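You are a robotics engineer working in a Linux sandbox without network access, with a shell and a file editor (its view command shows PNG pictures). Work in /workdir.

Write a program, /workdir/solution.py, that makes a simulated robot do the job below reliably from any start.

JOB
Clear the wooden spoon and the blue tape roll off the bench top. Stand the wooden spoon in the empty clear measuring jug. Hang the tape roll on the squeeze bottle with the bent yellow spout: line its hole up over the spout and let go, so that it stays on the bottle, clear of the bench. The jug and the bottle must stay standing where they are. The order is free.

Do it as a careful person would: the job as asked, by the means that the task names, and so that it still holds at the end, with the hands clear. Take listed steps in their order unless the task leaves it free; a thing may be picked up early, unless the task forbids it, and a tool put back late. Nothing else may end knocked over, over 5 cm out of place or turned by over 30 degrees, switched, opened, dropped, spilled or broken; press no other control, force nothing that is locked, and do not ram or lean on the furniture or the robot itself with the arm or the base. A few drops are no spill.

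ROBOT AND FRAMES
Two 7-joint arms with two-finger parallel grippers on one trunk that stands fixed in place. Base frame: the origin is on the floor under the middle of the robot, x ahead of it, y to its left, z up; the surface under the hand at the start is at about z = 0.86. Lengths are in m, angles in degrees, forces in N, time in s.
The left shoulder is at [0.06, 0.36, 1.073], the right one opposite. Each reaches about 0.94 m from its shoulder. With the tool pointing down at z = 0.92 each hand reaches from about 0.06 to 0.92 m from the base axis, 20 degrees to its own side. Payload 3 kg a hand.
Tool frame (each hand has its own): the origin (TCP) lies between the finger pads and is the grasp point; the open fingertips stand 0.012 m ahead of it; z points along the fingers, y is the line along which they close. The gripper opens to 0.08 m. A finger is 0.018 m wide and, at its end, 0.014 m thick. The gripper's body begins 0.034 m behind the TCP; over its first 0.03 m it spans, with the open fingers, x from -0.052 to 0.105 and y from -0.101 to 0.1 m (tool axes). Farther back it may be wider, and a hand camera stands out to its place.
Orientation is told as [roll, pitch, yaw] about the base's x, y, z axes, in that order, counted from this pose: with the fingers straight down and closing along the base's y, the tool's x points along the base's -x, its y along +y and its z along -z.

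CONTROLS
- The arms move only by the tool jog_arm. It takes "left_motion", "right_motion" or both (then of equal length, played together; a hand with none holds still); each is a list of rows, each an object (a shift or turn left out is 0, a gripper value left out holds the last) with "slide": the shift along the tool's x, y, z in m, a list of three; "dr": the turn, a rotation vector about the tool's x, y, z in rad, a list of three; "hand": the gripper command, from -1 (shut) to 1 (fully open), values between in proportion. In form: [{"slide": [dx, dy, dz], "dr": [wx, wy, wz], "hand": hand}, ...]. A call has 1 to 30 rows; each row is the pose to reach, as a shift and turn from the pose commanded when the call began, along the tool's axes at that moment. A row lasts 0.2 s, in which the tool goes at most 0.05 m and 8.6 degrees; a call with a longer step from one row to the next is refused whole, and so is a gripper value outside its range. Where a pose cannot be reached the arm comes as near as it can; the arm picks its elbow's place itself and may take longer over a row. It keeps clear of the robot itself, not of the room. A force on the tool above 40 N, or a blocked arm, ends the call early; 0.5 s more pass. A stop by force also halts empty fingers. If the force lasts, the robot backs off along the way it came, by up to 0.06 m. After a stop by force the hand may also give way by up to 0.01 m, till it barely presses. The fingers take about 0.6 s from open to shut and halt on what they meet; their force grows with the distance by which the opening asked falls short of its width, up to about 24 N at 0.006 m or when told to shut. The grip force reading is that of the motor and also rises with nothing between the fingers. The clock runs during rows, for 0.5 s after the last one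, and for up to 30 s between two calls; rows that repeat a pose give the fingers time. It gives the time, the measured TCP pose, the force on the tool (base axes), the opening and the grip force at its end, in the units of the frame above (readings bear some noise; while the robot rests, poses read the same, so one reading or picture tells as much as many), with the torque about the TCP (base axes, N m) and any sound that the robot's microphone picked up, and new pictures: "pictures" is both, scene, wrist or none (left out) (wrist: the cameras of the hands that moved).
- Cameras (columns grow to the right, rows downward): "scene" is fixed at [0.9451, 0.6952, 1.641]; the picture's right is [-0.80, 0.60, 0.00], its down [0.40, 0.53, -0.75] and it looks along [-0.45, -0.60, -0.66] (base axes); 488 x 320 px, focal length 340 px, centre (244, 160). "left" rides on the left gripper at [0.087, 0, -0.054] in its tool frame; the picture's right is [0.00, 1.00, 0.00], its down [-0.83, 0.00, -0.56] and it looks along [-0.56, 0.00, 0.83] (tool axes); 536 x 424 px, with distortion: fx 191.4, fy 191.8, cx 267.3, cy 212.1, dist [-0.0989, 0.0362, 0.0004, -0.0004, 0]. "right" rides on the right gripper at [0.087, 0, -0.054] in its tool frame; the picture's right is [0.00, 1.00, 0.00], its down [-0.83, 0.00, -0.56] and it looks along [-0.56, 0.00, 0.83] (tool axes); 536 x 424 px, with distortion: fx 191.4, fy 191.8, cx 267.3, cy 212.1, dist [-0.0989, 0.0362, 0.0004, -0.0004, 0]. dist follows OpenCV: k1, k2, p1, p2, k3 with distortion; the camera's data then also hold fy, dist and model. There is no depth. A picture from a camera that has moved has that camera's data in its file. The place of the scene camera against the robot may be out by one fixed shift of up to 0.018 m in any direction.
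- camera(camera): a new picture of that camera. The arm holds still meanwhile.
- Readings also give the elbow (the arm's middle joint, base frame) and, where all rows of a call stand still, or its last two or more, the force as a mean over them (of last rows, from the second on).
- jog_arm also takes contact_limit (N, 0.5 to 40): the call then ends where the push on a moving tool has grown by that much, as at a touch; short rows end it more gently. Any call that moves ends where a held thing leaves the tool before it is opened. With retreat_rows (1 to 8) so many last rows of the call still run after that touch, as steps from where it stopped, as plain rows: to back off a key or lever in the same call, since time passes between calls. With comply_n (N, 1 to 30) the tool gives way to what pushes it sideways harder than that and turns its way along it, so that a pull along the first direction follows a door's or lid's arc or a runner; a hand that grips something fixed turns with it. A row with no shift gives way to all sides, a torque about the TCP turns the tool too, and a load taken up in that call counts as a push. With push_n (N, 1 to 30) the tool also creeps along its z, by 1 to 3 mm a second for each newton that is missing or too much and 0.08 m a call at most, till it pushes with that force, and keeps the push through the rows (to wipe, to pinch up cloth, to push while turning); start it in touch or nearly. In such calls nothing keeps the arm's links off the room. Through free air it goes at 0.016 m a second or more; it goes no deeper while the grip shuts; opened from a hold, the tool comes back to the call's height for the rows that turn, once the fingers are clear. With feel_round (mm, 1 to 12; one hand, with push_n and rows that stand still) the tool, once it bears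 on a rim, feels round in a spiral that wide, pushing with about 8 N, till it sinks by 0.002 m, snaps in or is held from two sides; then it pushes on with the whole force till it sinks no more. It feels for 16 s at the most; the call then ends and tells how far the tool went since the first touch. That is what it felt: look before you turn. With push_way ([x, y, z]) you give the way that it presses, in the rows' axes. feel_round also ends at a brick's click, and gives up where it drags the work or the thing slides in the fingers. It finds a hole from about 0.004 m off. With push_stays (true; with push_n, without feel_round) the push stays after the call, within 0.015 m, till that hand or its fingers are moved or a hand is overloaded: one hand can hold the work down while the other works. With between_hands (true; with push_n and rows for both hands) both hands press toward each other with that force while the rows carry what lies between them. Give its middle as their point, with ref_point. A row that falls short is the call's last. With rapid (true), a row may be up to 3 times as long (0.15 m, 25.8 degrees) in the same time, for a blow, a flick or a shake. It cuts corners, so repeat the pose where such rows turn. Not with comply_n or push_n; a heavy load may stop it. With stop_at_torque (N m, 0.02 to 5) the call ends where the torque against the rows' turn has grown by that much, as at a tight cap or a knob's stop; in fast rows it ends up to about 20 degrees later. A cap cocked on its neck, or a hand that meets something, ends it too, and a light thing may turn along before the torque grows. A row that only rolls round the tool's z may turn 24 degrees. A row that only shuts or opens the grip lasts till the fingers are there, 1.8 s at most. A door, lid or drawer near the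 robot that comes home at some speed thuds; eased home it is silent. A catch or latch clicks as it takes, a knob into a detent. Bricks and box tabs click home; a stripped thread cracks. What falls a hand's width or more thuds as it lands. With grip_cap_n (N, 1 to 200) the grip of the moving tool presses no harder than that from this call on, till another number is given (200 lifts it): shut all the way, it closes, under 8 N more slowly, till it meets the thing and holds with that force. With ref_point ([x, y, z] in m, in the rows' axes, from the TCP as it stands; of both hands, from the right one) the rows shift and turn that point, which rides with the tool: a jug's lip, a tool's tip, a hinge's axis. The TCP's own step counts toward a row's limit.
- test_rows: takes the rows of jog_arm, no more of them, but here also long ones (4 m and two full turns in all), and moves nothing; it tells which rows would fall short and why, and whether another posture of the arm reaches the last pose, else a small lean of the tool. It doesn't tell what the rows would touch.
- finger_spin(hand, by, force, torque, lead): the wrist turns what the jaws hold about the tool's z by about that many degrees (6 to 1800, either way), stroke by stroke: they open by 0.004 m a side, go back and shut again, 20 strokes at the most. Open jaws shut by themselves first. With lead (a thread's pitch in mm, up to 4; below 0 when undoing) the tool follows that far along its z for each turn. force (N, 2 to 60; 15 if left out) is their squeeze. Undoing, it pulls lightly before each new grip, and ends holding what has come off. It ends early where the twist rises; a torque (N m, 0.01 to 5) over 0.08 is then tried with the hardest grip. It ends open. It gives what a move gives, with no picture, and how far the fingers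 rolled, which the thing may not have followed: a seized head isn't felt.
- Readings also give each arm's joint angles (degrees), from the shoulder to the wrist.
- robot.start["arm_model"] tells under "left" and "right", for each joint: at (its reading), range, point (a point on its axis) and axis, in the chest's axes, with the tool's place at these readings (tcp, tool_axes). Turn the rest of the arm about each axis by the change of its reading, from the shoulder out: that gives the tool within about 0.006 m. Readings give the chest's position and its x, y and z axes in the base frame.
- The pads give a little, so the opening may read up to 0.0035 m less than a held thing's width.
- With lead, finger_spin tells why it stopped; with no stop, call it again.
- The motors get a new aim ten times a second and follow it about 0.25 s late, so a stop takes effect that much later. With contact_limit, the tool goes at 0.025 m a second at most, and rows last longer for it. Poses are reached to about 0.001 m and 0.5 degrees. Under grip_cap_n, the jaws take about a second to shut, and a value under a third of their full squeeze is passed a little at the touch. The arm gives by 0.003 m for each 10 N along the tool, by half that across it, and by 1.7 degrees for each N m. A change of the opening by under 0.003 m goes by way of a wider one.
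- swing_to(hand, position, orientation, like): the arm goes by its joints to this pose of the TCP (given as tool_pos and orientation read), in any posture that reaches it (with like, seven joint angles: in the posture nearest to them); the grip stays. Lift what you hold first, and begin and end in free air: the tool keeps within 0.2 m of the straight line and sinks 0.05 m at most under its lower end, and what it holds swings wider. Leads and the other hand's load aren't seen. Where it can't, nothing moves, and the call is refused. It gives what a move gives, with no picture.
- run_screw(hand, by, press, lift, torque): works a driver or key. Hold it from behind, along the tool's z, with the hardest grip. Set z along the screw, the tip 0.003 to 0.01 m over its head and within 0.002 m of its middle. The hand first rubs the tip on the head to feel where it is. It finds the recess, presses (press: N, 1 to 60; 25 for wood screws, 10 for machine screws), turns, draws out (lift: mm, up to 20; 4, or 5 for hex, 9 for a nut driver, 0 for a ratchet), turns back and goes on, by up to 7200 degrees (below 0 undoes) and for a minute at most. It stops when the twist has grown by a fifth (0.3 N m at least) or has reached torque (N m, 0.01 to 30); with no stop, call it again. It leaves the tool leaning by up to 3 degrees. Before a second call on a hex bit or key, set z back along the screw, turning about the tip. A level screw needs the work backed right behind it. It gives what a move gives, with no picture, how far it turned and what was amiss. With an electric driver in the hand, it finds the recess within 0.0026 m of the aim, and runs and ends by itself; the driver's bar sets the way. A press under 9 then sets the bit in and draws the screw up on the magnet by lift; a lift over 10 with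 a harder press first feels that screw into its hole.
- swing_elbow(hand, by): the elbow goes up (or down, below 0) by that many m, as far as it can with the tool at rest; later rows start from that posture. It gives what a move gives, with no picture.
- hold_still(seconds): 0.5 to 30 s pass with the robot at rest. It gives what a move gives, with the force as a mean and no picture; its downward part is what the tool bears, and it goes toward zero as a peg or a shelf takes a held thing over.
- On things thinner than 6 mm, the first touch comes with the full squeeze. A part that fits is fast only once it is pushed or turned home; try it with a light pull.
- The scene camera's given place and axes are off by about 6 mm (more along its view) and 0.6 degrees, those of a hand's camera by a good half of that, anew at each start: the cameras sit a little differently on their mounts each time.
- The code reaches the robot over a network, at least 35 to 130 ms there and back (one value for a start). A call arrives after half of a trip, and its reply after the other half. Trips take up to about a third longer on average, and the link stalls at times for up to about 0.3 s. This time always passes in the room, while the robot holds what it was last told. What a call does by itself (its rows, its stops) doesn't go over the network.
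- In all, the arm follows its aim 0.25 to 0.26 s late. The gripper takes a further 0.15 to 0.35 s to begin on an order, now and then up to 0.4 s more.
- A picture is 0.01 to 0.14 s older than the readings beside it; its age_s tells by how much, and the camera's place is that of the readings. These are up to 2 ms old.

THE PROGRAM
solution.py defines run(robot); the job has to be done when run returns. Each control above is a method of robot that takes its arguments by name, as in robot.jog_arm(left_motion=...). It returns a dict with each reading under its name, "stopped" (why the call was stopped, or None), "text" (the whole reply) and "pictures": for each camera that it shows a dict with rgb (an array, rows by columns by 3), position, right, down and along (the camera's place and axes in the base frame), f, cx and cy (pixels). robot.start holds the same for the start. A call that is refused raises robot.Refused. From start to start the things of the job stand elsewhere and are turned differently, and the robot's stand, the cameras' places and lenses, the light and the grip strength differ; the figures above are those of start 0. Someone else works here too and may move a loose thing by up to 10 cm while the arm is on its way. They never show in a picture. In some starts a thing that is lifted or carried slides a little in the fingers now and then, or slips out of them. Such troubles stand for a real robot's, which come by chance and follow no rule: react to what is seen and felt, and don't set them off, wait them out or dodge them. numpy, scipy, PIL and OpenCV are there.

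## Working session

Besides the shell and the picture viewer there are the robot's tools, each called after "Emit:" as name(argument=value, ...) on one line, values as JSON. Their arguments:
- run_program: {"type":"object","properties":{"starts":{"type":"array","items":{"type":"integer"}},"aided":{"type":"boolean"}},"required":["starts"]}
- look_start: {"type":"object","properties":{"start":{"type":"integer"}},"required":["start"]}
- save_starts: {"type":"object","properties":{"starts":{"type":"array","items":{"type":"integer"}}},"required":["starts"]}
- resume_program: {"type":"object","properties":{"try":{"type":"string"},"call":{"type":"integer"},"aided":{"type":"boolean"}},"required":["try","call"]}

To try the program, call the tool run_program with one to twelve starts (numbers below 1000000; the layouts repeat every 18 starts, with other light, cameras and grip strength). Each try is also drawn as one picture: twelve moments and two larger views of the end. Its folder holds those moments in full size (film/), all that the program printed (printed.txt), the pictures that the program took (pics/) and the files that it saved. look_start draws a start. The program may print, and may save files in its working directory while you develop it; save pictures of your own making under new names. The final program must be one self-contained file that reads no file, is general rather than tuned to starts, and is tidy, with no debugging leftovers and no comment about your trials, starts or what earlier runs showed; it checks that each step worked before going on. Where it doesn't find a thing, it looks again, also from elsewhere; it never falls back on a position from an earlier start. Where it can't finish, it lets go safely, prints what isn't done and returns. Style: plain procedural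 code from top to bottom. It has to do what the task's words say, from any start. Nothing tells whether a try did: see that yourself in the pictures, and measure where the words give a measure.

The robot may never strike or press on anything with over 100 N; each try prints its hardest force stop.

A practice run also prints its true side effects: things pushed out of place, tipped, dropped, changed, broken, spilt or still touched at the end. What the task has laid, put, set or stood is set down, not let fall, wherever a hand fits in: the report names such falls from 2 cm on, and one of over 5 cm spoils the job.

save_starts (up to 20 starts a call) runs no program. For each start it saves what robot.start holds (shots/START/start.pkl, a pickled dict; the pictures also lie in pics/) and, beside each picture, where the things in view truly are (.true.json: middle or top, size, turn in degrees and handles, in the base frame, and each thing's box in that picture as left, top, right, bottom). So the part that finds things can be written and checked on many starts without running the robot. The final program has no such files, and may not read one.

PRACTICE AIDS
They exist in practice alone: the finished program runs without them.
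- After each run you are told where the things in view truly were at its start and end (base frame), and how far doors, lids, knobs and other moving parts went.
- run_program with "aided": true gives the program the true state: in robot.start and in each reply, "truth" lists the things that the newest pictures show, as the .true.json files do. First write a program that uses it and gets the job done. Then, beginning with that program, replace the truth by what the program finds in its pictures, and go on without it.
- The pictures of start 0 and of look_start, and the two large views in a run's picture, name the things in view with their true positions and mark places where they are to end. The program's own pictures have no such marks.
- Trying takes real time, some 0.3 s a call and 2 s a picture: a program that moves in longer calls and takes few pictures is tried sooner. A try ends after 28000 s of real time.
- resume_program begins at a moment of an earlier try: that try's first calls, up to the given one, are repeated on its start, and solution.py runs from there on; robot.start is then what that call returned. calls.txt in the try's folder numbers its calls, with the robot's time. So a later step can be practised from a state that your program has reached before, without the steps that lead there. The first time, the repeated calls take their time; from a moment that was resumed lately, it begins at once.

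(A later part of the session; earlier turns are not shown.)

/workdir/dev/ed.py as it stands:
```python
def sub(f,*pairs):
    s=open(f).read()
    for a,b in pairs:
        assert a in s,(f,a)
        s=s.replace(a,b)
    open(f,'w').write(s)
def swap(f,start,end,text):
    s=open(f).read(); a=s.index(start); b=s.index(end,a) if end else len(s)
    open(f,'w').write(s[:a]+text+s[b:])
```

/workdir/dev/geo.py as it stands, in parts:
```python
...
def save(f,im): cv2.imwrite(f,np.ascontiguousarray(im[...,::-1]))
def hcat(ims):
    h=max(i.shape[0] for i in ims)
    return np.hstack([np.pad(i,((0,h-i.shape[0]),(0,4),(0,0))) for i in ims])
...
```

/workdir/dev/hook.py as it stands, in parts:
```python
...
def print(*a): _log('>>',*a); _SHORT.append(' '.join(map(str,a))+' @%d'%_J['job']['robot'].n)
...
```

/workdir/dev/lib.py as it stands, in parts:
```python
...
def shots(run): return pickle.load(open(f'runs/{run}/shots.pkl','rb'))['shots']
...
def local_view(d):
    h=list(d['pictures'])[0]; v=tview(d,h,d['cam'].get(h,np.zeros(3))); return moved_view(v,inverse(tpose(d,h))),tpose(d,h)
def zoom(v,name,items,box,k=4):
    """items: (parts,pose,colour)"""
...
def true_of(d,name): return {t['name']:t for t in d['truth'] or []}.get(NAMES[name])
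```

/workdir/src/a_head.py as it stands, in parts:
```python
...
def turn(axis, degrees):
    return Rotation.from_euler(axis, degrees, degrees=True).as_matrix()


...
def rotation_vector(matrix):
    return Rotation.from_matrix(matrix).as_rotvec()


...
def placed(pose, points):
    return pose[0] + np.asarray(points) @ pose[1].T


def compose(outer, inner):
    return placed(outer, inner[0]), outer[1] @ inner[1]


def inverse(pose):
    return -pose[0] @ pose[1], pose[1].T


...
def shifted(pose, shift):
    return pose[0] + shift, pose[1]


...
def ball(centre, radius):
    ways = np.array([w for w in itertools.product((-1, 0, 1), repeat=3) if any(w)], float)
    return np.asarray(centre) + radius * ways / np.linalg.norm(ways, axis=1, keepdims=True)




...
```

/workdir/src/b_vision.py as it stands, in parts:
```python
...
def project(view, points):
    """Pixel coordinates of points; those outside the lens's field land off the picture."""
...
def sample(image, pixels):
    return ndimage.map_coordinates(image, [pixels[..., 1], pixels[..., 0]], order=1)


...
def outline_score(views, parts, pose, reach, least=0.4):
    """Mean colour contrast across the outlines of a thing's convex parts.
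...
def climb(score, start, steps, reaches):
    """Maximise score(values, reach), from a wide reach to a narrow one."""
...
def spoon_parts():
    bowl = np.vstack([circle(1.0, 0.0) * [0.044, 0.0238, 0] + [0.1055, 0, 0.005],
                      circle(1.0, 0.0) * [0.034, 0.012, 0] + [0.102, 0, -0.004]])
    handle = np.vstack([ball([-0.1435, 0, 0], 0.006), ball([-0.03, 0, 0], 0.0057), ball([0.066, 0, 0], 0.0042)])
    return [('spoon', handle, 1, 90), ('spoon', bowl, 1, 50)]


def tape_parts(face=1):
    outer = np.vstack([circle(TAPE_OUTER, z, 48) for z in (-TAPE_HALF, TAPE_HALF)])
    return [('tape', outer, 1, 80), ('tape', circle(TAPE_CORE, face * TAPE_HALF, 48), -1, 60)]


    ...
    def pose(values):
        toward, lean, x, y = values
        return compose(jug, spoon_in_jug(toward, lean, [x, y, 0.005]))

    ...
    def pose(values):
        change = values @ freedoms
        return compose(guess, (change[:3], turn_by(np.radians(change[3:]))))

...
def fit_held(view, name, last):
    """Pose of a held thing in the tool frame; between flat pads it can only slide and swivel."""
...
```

View /workdir/pics/st2.png

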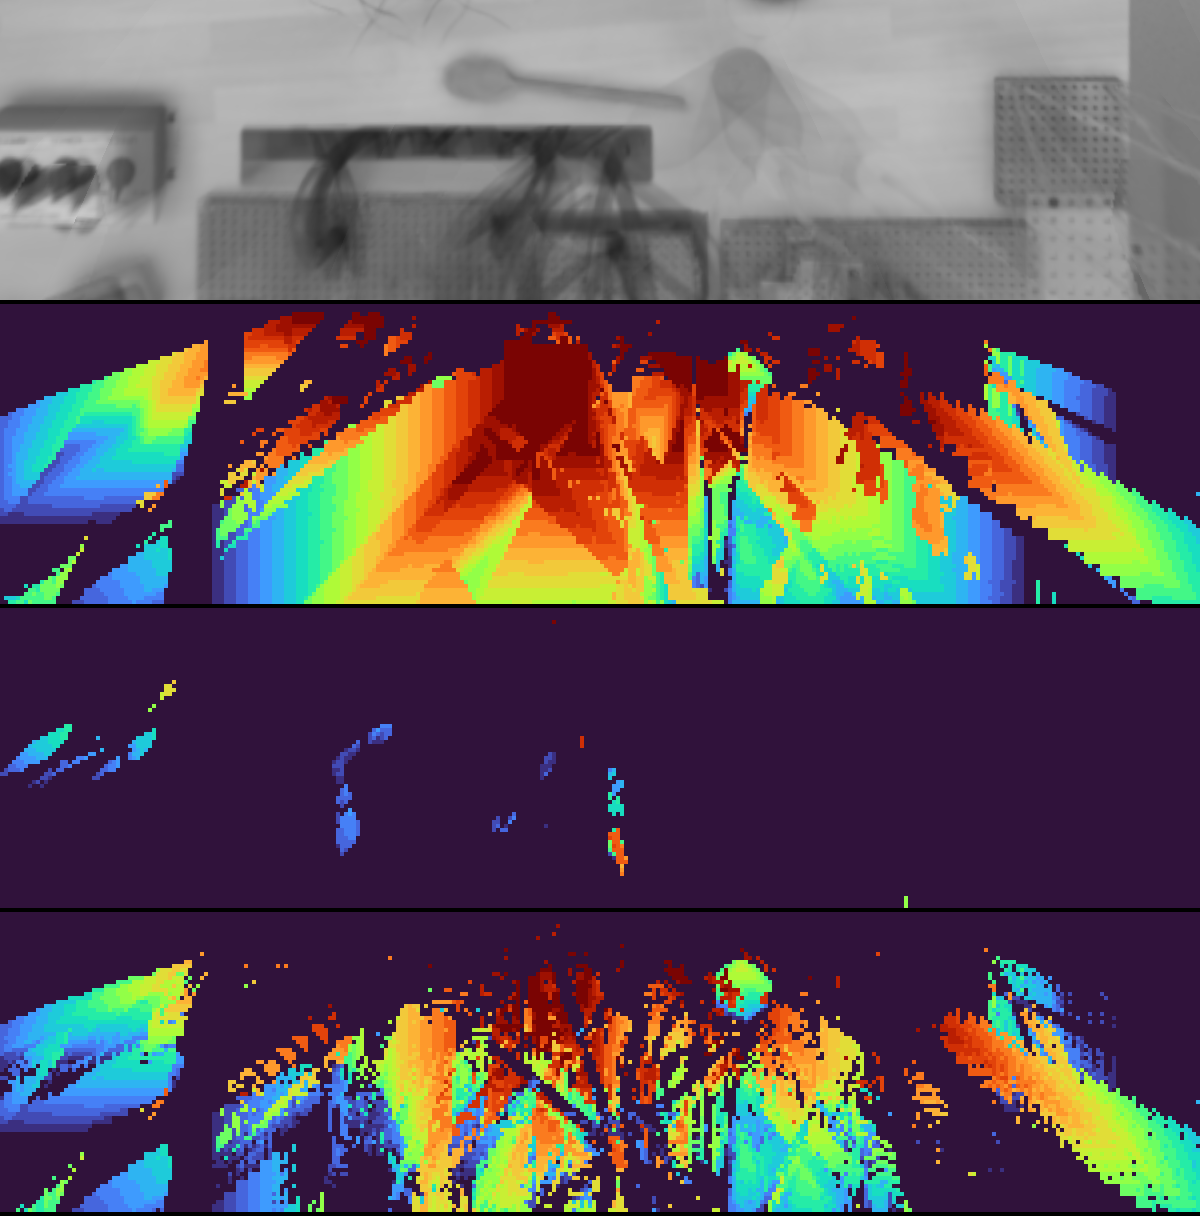

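View /workdir/pics/st3.png

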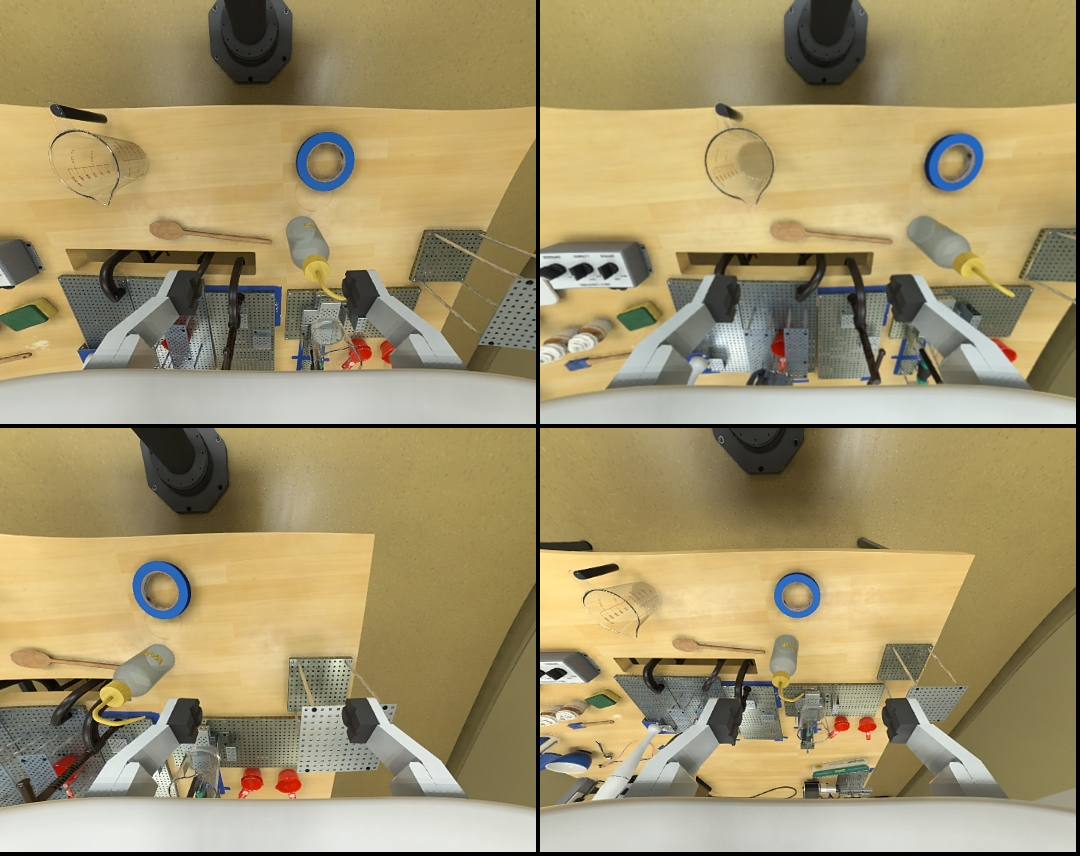

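```bash
cd /workdir && cat > dev/t13.py <<'EOF'
from t10 import *
ims=[]
for run,n in (('015_start2',25),('015_start8',142),('015_start1',166),('015_start5',24)):
    d=[x for x in shots(run) if x['n']>=n and x['held']][0]; v,T=local_view(d); last=d['held']['pose']; pose,s=fit_held(v,'spoon',last)
    t=true_of(d,'spoon'); print(run,d['n'],last[0],pose[0],s,t and placed(inverse(T),t['centre']))
    ims.append(zoom(v,'rgb',[(spoon_parts(),last,(0,255,0)),(spoon_parts(),pose,(255,0,0))],(168,368,0,424),2))
save('pics/h1.png',hcat(ims))
EOF
python3 dev/t13.py; grep -A12 'plan spoon right style 8' runs/015_start1/log.txt | cut -c1-120;  grep -A10 'plan spoon' runs/015_start5/log.txt | cut -c1-120
```

```text
015_start2 25 [ 0.054 -0.     0.015] [0.034 0.002 0.007] 0.8507756339743978 [ 0.053 -0.     0.014]
015_start8 142 [ 0.053 -0.     0.015] [ 0.03  -0.002  0.006] 0.8053501906638074 [0.051 0.001 0.013]
015_start1 167 [-0.026  0.     0.006] [-0.047  0.002  0.007] 0.7232732372400994 [-0.025 -0.     0.003]
015_start5 25 [-0.11  0.    0.05] [-0.111  0.001  0.052] 0.5740800992080777 [-0.113 -0.001  0.05 ]
plan spoon right style 8 path 0 [ 35.  60. -26.  45.  28.  76. 113.] t 293.0
  swing 159 1.1s [-1.  1.  1. -3. -1.  1.  1.] [-0.1  0.  -0.1]
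  refit 160 spoon s0.66 [ 2.1 -0.6] 0.2 err [ 2 -2  0]
  refit 162 spoon s0.52 [0.3 4.1] -0.2 err [2 3 0]
  refit 164 spoon s0.42 [-0.8 -4.4] -0.0 err [ 1 -6  0]
  held spoon s0.72 [-46.8   1.9   7.2] turn [ 0.   3.8 -0.4] w 0.0104 err [ -1 -22  -5]
place 7 [  0.  11.   3.  99.  54. 102.  60.]
  held spoon s0.59 [-46.2   2.3   9.6] turn [ 0.   1.5 -0.6] w 0.0104 err [  6  -5 -21]
  refit 169 jug s0.78 [ 0.6 -1.4] 0.0 err [ 1 -2 -1]
place 8 [  0.  16.   4.  90.  45. 114.  54.]
  held spoon s0.62 [-63.9   1.4  11.2] turn [-0.   1.2  0.3] w 0.0104 err [ 11  -9 -37]
>> Setback: the spoon has shifted in the fingers
  held spoon s0.68 [-48.7   0.7   8.2] turn [-0.  -2.1  0.4] w 0.0104 err [  7  -6 -22]
plan spoon left style 22 path 0 [ -4.  40.  30.  85.   0.  53. -72.] t 29.9
  swing 17 1.4s [-0.  0. -0.  0. -0. -0. -0.] [ 0.3  0.2 -0.3]
  refit 18 spoon s0.66 [0.6 4.1] 0.1 err [1 3 0]
  refit 20 spoon s0.53 [0.2 0.2] 0.0 err [2 3 0]
  refit 22 spoon s0.53 [-0.1  1.2] -0.1 err [1 4 0]
  held spoon s0.57 [-110.9    0.9   52.1] turn [-0.1  0.8 -0.2] w 0.0116 err [ 2  1 -1]
place 20 [  46.   45.    1.   40.   -6.   56. -172.]
  held spoon s0.60 [-107.7    1.1   51.4] turn [-0.1  0.2 -0.3] w 0.0115 err [ 2 -4  4]
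  refit 28 jug s0.46 [ 1.3 -0.4] -0.0 err [ 2 -1 -1]
place 20 [  46.   45.    1.   41.   -6.   55. -172.]
  swing 30 1.9s [ 0.  0. -0. -1. -1.  1.  1.] [-0.1 -0.2 -0.1]
```

View /workdir/pics/h1.png

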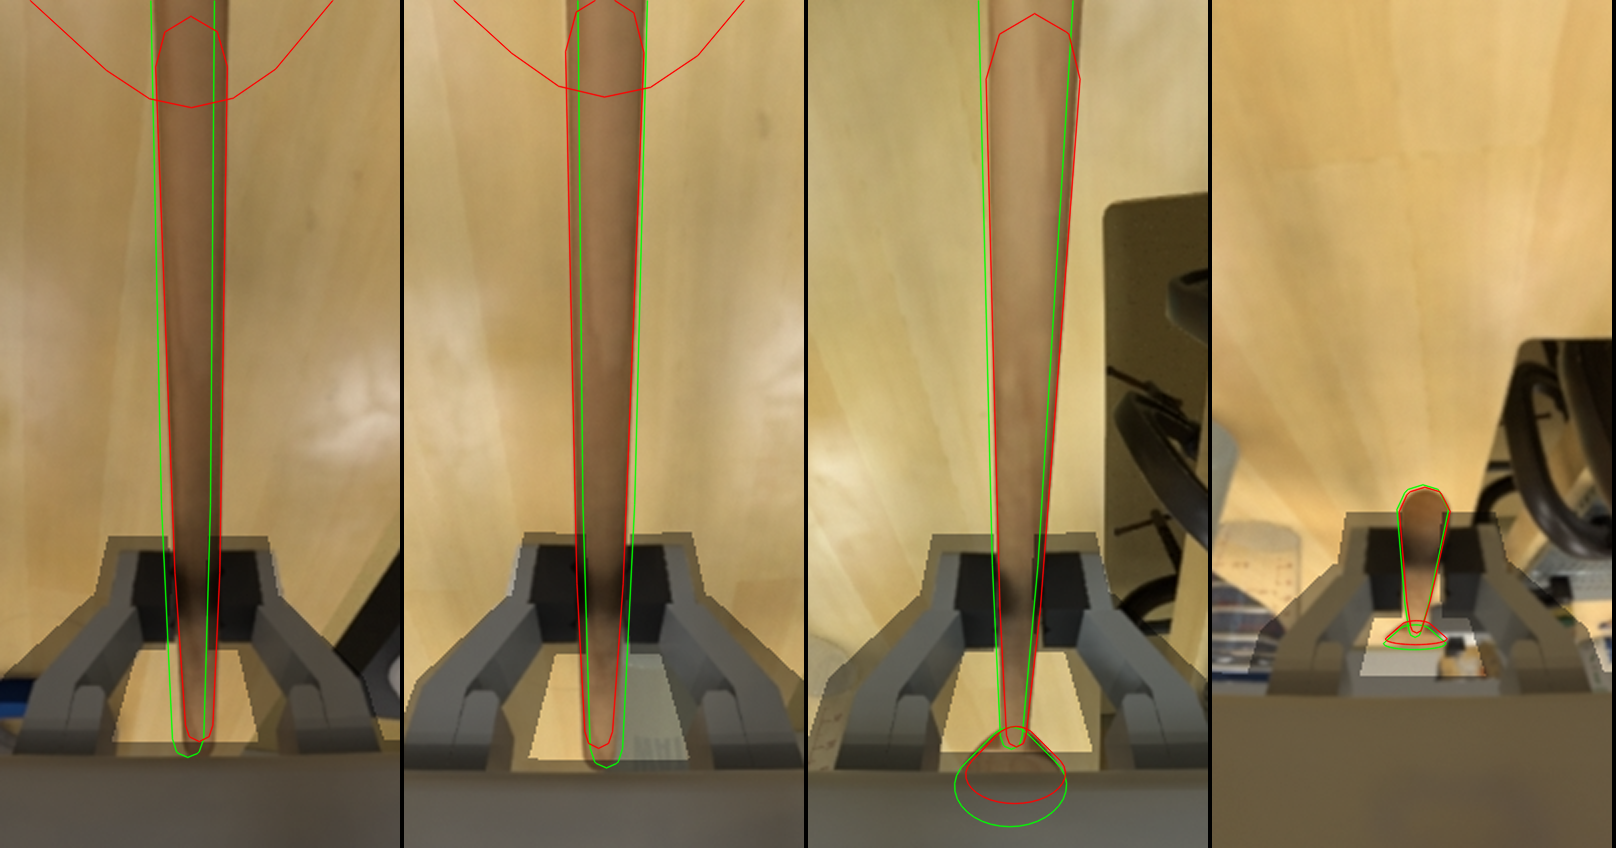

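```bash
cd /workdir && cat > dev/t14.py <<'EOF'
from t10 import *
def fit2(view,name,last,least,k):
    parts = spoon_parts()
    def pose(values):
        along, deeper, swivel, aside, askew = values
        change = [along, aside, deeper], turn('z', askew)
        return compose((np.zeros(3), turn('y', swivel)), compose(last, change))
    def score(values, reach):
        return outline_score([view], parts, pose(values), reach, least=least) - (values[1] / 0.02) ** 2 - k*abs(values[0])
    guesses = [(along, 0, swivel, 0, 0) for along in np.arange(-0.03, 0.031, 0.01) for swivel in range(-36, 37, 3)]
    values, _ = climb(score, max(guesses, key=lambda v: score(v, 10)), [0.004, 0.002, 2, 0.001, 1], [8, 3])
    return pose(values)
cases=[]
for run in ['015_start2','015_start8','015_start1','015_start5','014_start0','015_start7']:
    first=None
    for d in shots(run):
        if not(d['held'] and d['held']['name']=='spoon'): first=None; continue
        if first is None: first=d['held']['pose']; k=0
        k+=1
        t=true_of(d,'spoon')
        if t and k in(1,3): v,T=local_view(d); cases.append((run,d['n'],v,first,placed(inverse(T),t['centre'])))
for run,n,v,first,c in cases:
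    o=[]
    for least,k in ((1,0),(0.4,1.5),(0.6,1.5),(0.4,3)):
        e=[]
        for da,ds in ((0,0),(.01,6),(-.01,-6)):
            last=compose((np.zeros(3),turn('y',ds)),compose(first,(np.array([da,0,0]),np.eye(3))))
            p=fit2(v,'spoon',last,least,k); x=1000*(placed(p,[0,0,.002])-c)@first[1]; e.append('%3d,%3d'%(x[0],x[2]))
        o.append(' '.join(e))
    print(run[4:],'%3d'%n,'%4d'%(1000*first[0][0]),' | '.join(o))
EOF
time python3 dev/t14.py
```

```text
start2  25   54 -19,  6 -19,  6 -19,  6 |  -3,  5  -3,  5  -8,  6 | -14,  6 -14,  6 -18,  6 |  -3,  5  -1,  5  -8,  6
start2  63  -54   1,  0   1,  0   1,  0 |   1,  0   1,  0   1,  0 |   1,  0   1,  0   1,  0 |   1,  0   1,  0   1,  0
start2  69  -54   0,  1   0,  1   0,  1 |   0,  1   0,  1   0,  1 |   0,  1   0,  1   0,  1 |   0,  1   0,  1   0,  1
start8 142   52 -21,  5 -21,  5 -21,  5 |  -5,  4   4, -2  -7,  5 | -19,  6 -19,  6 -19,  6 |  -6,  5   4, -1  -7,  5
start1 167  -26  21, -4  21, -4  21, -4 |   7,  3  12,  3   7,  3 |  19, -2  19, -2  19, -2 |   6,  3   9,  0   6,  3
start1 171  -26  19, -3  19, -3  19, -3 |   9,  3  11,  4   9,  3 |  15, -2  15, -2  15, -2 |   6,  4  13,  4   6,  4
start5  25 -110  -1,  0  -1,  0  -1,  0 |  -4,-12  -4,-12  -7,-11 |  -2,  0   1, -1  -2,  0 |  -4,-12   1,-13 -10,-10
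start5  31 -110  -5,  0  -5,  0  -5,  0 |  -3,  0  -3,  0  -5,  0 |  -3,  0  -3,  0  -5,  0 |  -3,  0  -2, -1  -8,  0
start0  25  -53  -1,  0  -1,  0  -1,  0 |  -1,  0  -1,  0  -1,  0 |  -1,  0  -1,  0  -1,  0 |  -1,  0  -1,  0  -1,  0
start0  30  -53  15, -1  15, -1  15, -1 |   0,  9  14, -1   0,  9 |  15, -1  15, -1  15, -1 |   0,  6  14, -1   0,  6
start7  24  -53  21, -2  21, -2  21, -2 |  11,  0  11,  0   1,  1 |   1,  1   8,  0   1,  1 |   1,  1  10,  0   1,  1
start7  28  -53   0,  1   0,  1   0,  1 |   0,  1   0,  1   0,  1 |   0,  1   0,  1   0,  1 |   0,  1   0,  1   0,  1
real	0m19.962s
user	0m19.707s
sys	0m0.259s
```

```bash
cd /workdir && cat > dev/t15.py <<'EOF'
from t10 import *
for run,n in (('015_start2',25),('015_start8',142),('015_start1',166),('015_start2',63),('014_start0',25),('015_start7',24),('015_start6',24),('014_start3',24),('014_start4',24)):
    d=[x for x in shots(run) if x['n']>=n and x['held']][0]; v,T=local_view(d); last=d['held']['pose']
    c=placed(inverse(T),true_of(d,'spoon')['centre']); x=(placed(last,[0,0,.002])-c)@last[1]
    pose=shifted(last,-x[0]*last[1][:,0]); o=[]
    for s in np.arange(-0.15,0.07,0.015):
        ys=np.arange(-0.012,0.012,0.0002); P=placed(pose,np.stack([0*ys+s,ys,0*ys],1)); px=project(v,P)
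        w=sample(v['valid'],px); m=sample(v['spoon'],px)
        o.append('%4.1f'%(0.1*(m>.5).sum()) if w.min()>.9 else '   -')
    print(run[4:],'%4d'%(1000*last[0][0]),'dz %4.1f'%(1000*x[2]),' '.join(o))
print(' '*19,' '.join('%4d'%s for s in np.arange(-150,70,15)))
ims=[]
for run,n in (('015_start7',24),('014_start0',30)):
    d=[x for x in shots(run) if x['n']>=n and x['held']][0]; v,T=local_view(d); last=d['held']['pose']; pose,s=fit_held(v,'spoon',last)
    ims+=[zoom(v,c,[(spoon_parts(),last,(0,255,0)),(spoon_parts(),pose,(255,0,0))],(188,348,0,424),2) for c in('rgb','spoon')]
save('pics/h1.png',hcat(ims))
EOF
python3 dev/t15.py
```

```text
start2   54 dz  0.5    -  6.3  6.3  6.1  6.2    -    -    -  5.7  5.6  5.4  5.4  5.4  5.2    -
start8   52 dz -0.3    -  6.0  5.9  6.0  5.8    -    -    -  5.8  5.7  5.6  5.6  5.5  5.4    -
start1  -26 dz -0.7    -    -  6.3  6.2  6.2  6.1  6.0  5.9    -    -    -  5.3  5.3  5.3  6.0
start2  -54 dz  0.2  0.0  6.2  6.2  6.0  6.1    -    -    -    -    -    -  5.1  5.1  5.1  8.6
start0  -53 dz  0.3  3.5  6.3  6.2  6.2  6.1    -    -    -    -    -    -  4.9  4.6  5.1 11.0
start7  -53 dz  0.5  0.0  6.3  6.2  6.1  6.1  6.1    -    -    -    -  5.3  5.0  4.9  4.6  8.0
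start6  -53 dz  0.4  0.0  6.3  6.3  6.3  6.4  6.3    -    -    -    -    -  5.5  5.4  5.4  8.5
start3  -52 dz  2.4  2.8  6.6  6.4  6.5  6.5    -    -    -    -    -    -  5.6  6.1 10.3 12.0
start4  -52 dz -0.0  0.0  6.3  6.2  6.2  6.2    -    -    -    -    -    -  5.3  5.4  6.8 10.3
                    -150 -135 -120 -105  -90  -75  -60  -45  -30  -15    0   15   30   45   60
```

View /workdir/pics/h1.png

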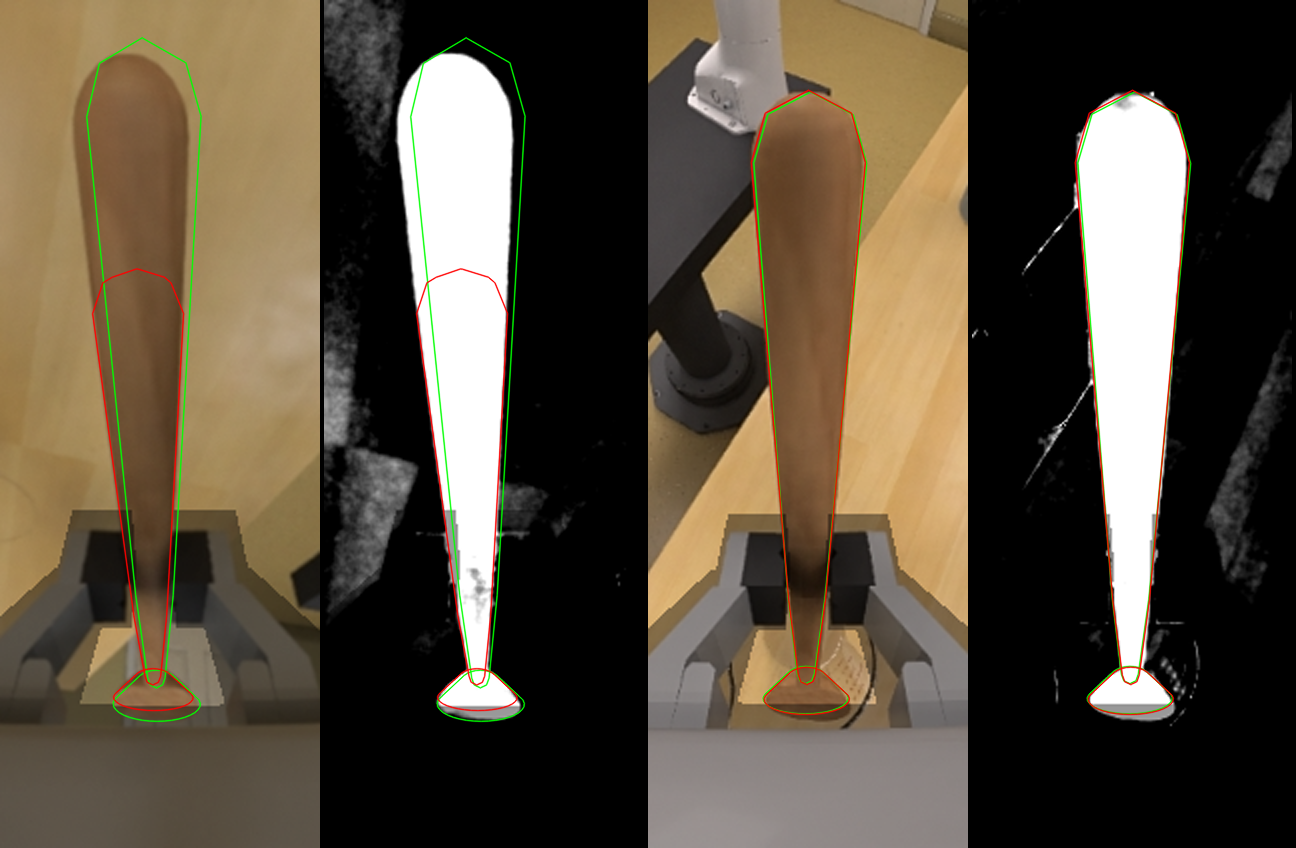

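```bash
cd /workdir && cat > /tmp/e2.py <<'EOF'
exec(open('dev/ed.py').read())
sub('src/b_vision.py',("handle = np.vstack([ball([-0.1435, 0, 0], 0.006), ball([-0.03, 0, 0], 0.0057), ball([0.066, 0, 0], 0.0042)])",
"handle = np.vstack([ball([-0.1435, 0, 0], 0.0061), ball([0.066, 0, 0], 0.0049)])"))
EOF
python3 /tmp/e2.py; cat > dev/t14.py <<'EOF'
from t10 import *
def silhouette(view, parts, pose):
    mask = np.zeros(view['valid'].shape, np.uint8)
    for _, points, sign, _ in parts:
        hull = cv2.convexHull(project(view, placed(pose, points)).astype(np.float32))
        cv2.fillConvexPoly(mask, np.round(16 * hull).astype(np.int32), 255 * (sign > 0), cv2.LINE_AA, 4)
    return mask
def fit2(view,name,last,k):
    parts = spoon_parts() if name=='spoon' else tape_parts()
    evidence=(2*view[name]-1)*view['valid']/np.vdot(silhouette(view,parts,last),view['valid'])
    def pose(values):
        along, deeper, swivel, aside, askew = values
        change = [along, aside, deeper], turn('z' if name=='spoon' else 'x', askew)
        return compose((np.zeros(3), turn('y', swivel)), compose(last, change))
    def score(values, reach):
        return np.vdot(silhouette(view,parts,pose(values)),evidence) - (values[1] / 0.02) ** 2*(name=='spoon') - k*abs(values[0])
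    guesses = [(along, 0, swivel, 0, 0) for along in (-.01,0,.01) for swivel in range(-36, 37, 6)]
    values, s = climb(score, max(guesses, key=lambda v: score(v, 10)), [0.006, 0.002, 3, 0.001, 1], [2, 1])
    return pose(values),s
name=sys.argv[1]
cases=[]
for run in ['015_start2','015_start8','015_start1','015_start5','014_start0','015_start7','014_start4','015_start6']:
    first=None
    for d in shots(run):
        if not(d['held'] and d['held']['name']==name): first=None; continue
        if first is None: first=d['held']['pose']; k=0
        k+=1
        t=true_of(d,name)
        if t and k in((1,3) if name=='spoon' else (5,)): v,T=local_view(d); cases.append((run,d['n'],v,first,placed(inverse(T),t['centre'])))
for run,n,v,first,c in cases:
    o=[]
    for k in ((0.5,2) if name=='spoon' else (0.5,None)):
        e=[]
        for da,ds in ((0,0),(.01,6),(-.01,-6)):
            last=compose((np.zeros(3),turn('y',ds)),compose(first,(np.array([da,0,0]),np.eye(3))))
            t=time.time(); p,s=fit2(v,name,last,k) if k else fit_held(v,name,last); x=1000*(placed(p,[0,0,.002*(name=='spoon')])-c)@first[1]
            e.append('%3.0f,%2.0f,%2.0f,%4.1f'%(*x,np.degrees(rotation_vector(p[1]@first[1].T))[1]))
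        o.append(' '.join(e)+' s%.2f'%s)
    print(run[4:],'%3d'%n,'%4d'%(1000*first[0][0]),' | '.join(o),'%.1fs'%(time.time()-t))
EOF
python3 dev/t14.py spoon; python3 dev/t14.py tape
```

```text
start2  25   54   1,-2, 1, 0.7  11,-2,-1,-1.4  -8,-2, 2, 1.8 s0.92 |   1,-2, 1, 0.5  11,-2,-1,-1.3  -9,-2, 2, 1.8 s0.92 0.0s
start2  63  -54   1,-0, 0, 0.3   1,-0, 0, 0.3   1,-0, 0, 0.3 s0.83 |   1,-0, 0, 0.3   1,-0, 0, 0.3   1,-0, 0, 0.3 s0.82 0.0s
start2  69  -54   0, 0, 1, 0.1   0, 0, 1, 0.0   0, 0, 1, 0.1 s0.86 |   0, 0, 1, 0.1   0, 1, 1, 0.1   0, 0, 1, 0.1 s0.85 0.0s
start8 142   52   2, 2, 0, 0.5  12, 2,-2,-1.8  -7, 2, 2, 2.5 s1.03 |   2, 2, 0, 0.6  12, 2,-2,-1.7  -7, 2, 2, 2.4 s1.03 0.0s
start1 167  -26   1, 2,-0, 0.1  11, 2,-2, 1.3  -9, 2,-0,-1.4 s0.99 |   1, 2,-0, 0.2  11, 2,-2, 1.5  -9, 2, 0,-1.6 s0.99 0.0s
start1 171  -26   0, 1, 0, 0.0   2, 1,-0, 0.5  -9, 1, 1,-1.7 s1.07 |   1, 1, 0, 0.3  11, 1,-1, 1.5  -9, 1, 1,-1.7 s1.07 0.0s
start5  25 -110  -0, 1,-1, 1.0   3, 1,-2, 0.7   1, 2,-1, 0.9 s0.37 |  -1, 1,-1, 1.1   4, 2,-2, 0.7  -1, 1,-1, 1.1 s0.35 0.0s
start5  31 -110  -4, 1,-1, 1.0  -3, 1,-1, 1.0  -4, 1,-1, 1.1 s0.55 |  -3, 1,-1, 1.0  -3, 1,-1, 0.9  -7, 0,-0, 1.3 s0.54 0.0s
start0  25  -53  -2, 0,-0, 0.9  -2, 0,-0, 0.9  -2, 0,-0, 0.9 s0.85 |  -2, 0,-0, 0.9  -2, 0, 0, 0.8  -2, 0,-0, 0.9 s0.84 0.0s
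start0  30  -53  -0, 1, 0, 1.1  -0, 1, 0, 1.0  -0, 1, 0, 1.1 s0.88 |  -0, 1, 0, 1.0  -0, 1, 0, 1.0  -0, 1, 0, 1.1 s0.86 0.1s
start7  24  -53   2,-1, 1, 0.4   2,-1, 1, 0.3   2,-1, 1, 0.4 s0.93 |   2,-1, 1, 0.4   2,-1, 1, 0.4   2,-1, 1, 0.4 s0.92 0.1s
start7  28  -53   1,-0, 1, 0.4   1,-0, 1, 0.4   1,-0, 1, 0.4 s0.94 |   1,-0, 1, 0.4   1,-0, 1, 0.4   1,-0, 1, 0.4 s0.92 0.0s
start4  25  -52  -0,-1,-0, 0.8  -0,-1,-0, 0.6  -0,-1,-0, 0.9 s0.86 |  -0,-1,-0, 0.8  -0,-1,-0, 0.8  -0,-1,-0, 0.8 s0.85 0.0s
start4  30  -52  -0,-1,-1, 0.7  -0,-1,-1, 0.7  -0,-1,-1, 0.7 s0.85 |  -0,-1,-1, 0.6  -0,-1,-1, 0.7  -0,-1,-0, 0.7 s0.84 0.1s
start6  24  -53   1, 2, 1, 0.6   1, 2, 1, 0.6   1, 2, 1, 0.6 s0.85 |   1, 2, 1, 0.6   1, 2, 1, 0.5   1, 2, 1, 0.5 s0.83 0.1s
start6  28  -53   1, 2,-0, 0.5   1, 2,-0, 0.5   1, 2,-0, 0.5 s0.86 |   1, 2,-0, 0.5   1, 2,-0, 0.5   1, 2,-0, 0.5 s0.84 0.1s
start2 105   -4  -1, 1,-1, 0.3  -1, 1,-1, 0.3  -1, 1,-1, 0.3 s1.01 |  -1, 1,-0, 0.2  -1, 1,-0, 0.3  -1, 1,-0, 0.3 s0.90 0.1s
start8 113   -3  -2, 0,-1, 3.5  -2, 0,-1, 3.4  -2, 0,-1, 3.5 s0.99 |  -2, 0,-1, 3.2  -2, 0,-0, 3.2  -2, 0,-0, 3.2 s0.95 0.1s
start1 136    3  -2, 0,-2, 0.5  -2, 0,-2, 0.6  -2, 0,-2, 0.4 s0.70 |  -2, 0,-2, 0.1  -2, 0,-2, 0.2  -2, 0,-2, 0.2 s0.83 0.1s
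start5  70   -4  -1,-0,-0,-0.1  -1,-0,-0,-0.1  -1,-0,-0,-0.2 s1.01 |  -2,-0, 0,-0.1  -2,-0, 1,-0.5  -2,-0, 1,-0.6 s0.96 0.2s
start0  67    2  -0,-1,-1, 1.0  -0,-1,-1, 0.8  -0,-1,-1, 0.9 s0.66 |  -0,-1,-0, 0.2  -0,-1,-0, 0.2  -1,-1,-0,-0.2 s0.71 0.1s
start7  93   -4  -0, 2, 0, 0.2   0, 2, 0, 0.1  -0, 2, 0, 0.2 s1.14 |  -0, 3, 1, 0.4  -0, 3, 1, 0.4  -0, 3, 1, 0.4 s0.98 0.1s
start4  84    3  -0,-1,-1, 0.7  -0,-1,-1, 0.7  -0,-1,-1, 0.7 s0.74 |  -1,-1,-1, 0.3  -1,-1,-1, 0.4  -1,-1,-1, 0.3 s0.89 0.1s
start6 119   -1  -2, 1,-1, 0.7  -2, 1,-1, 0.7  -2, 1,-1, 0.7 s1.00 |  -2, 1,-1, 0.5  -2, 1,-1, 0.5  -2, 1,-1, 0.5 s0.96 0.1s
```

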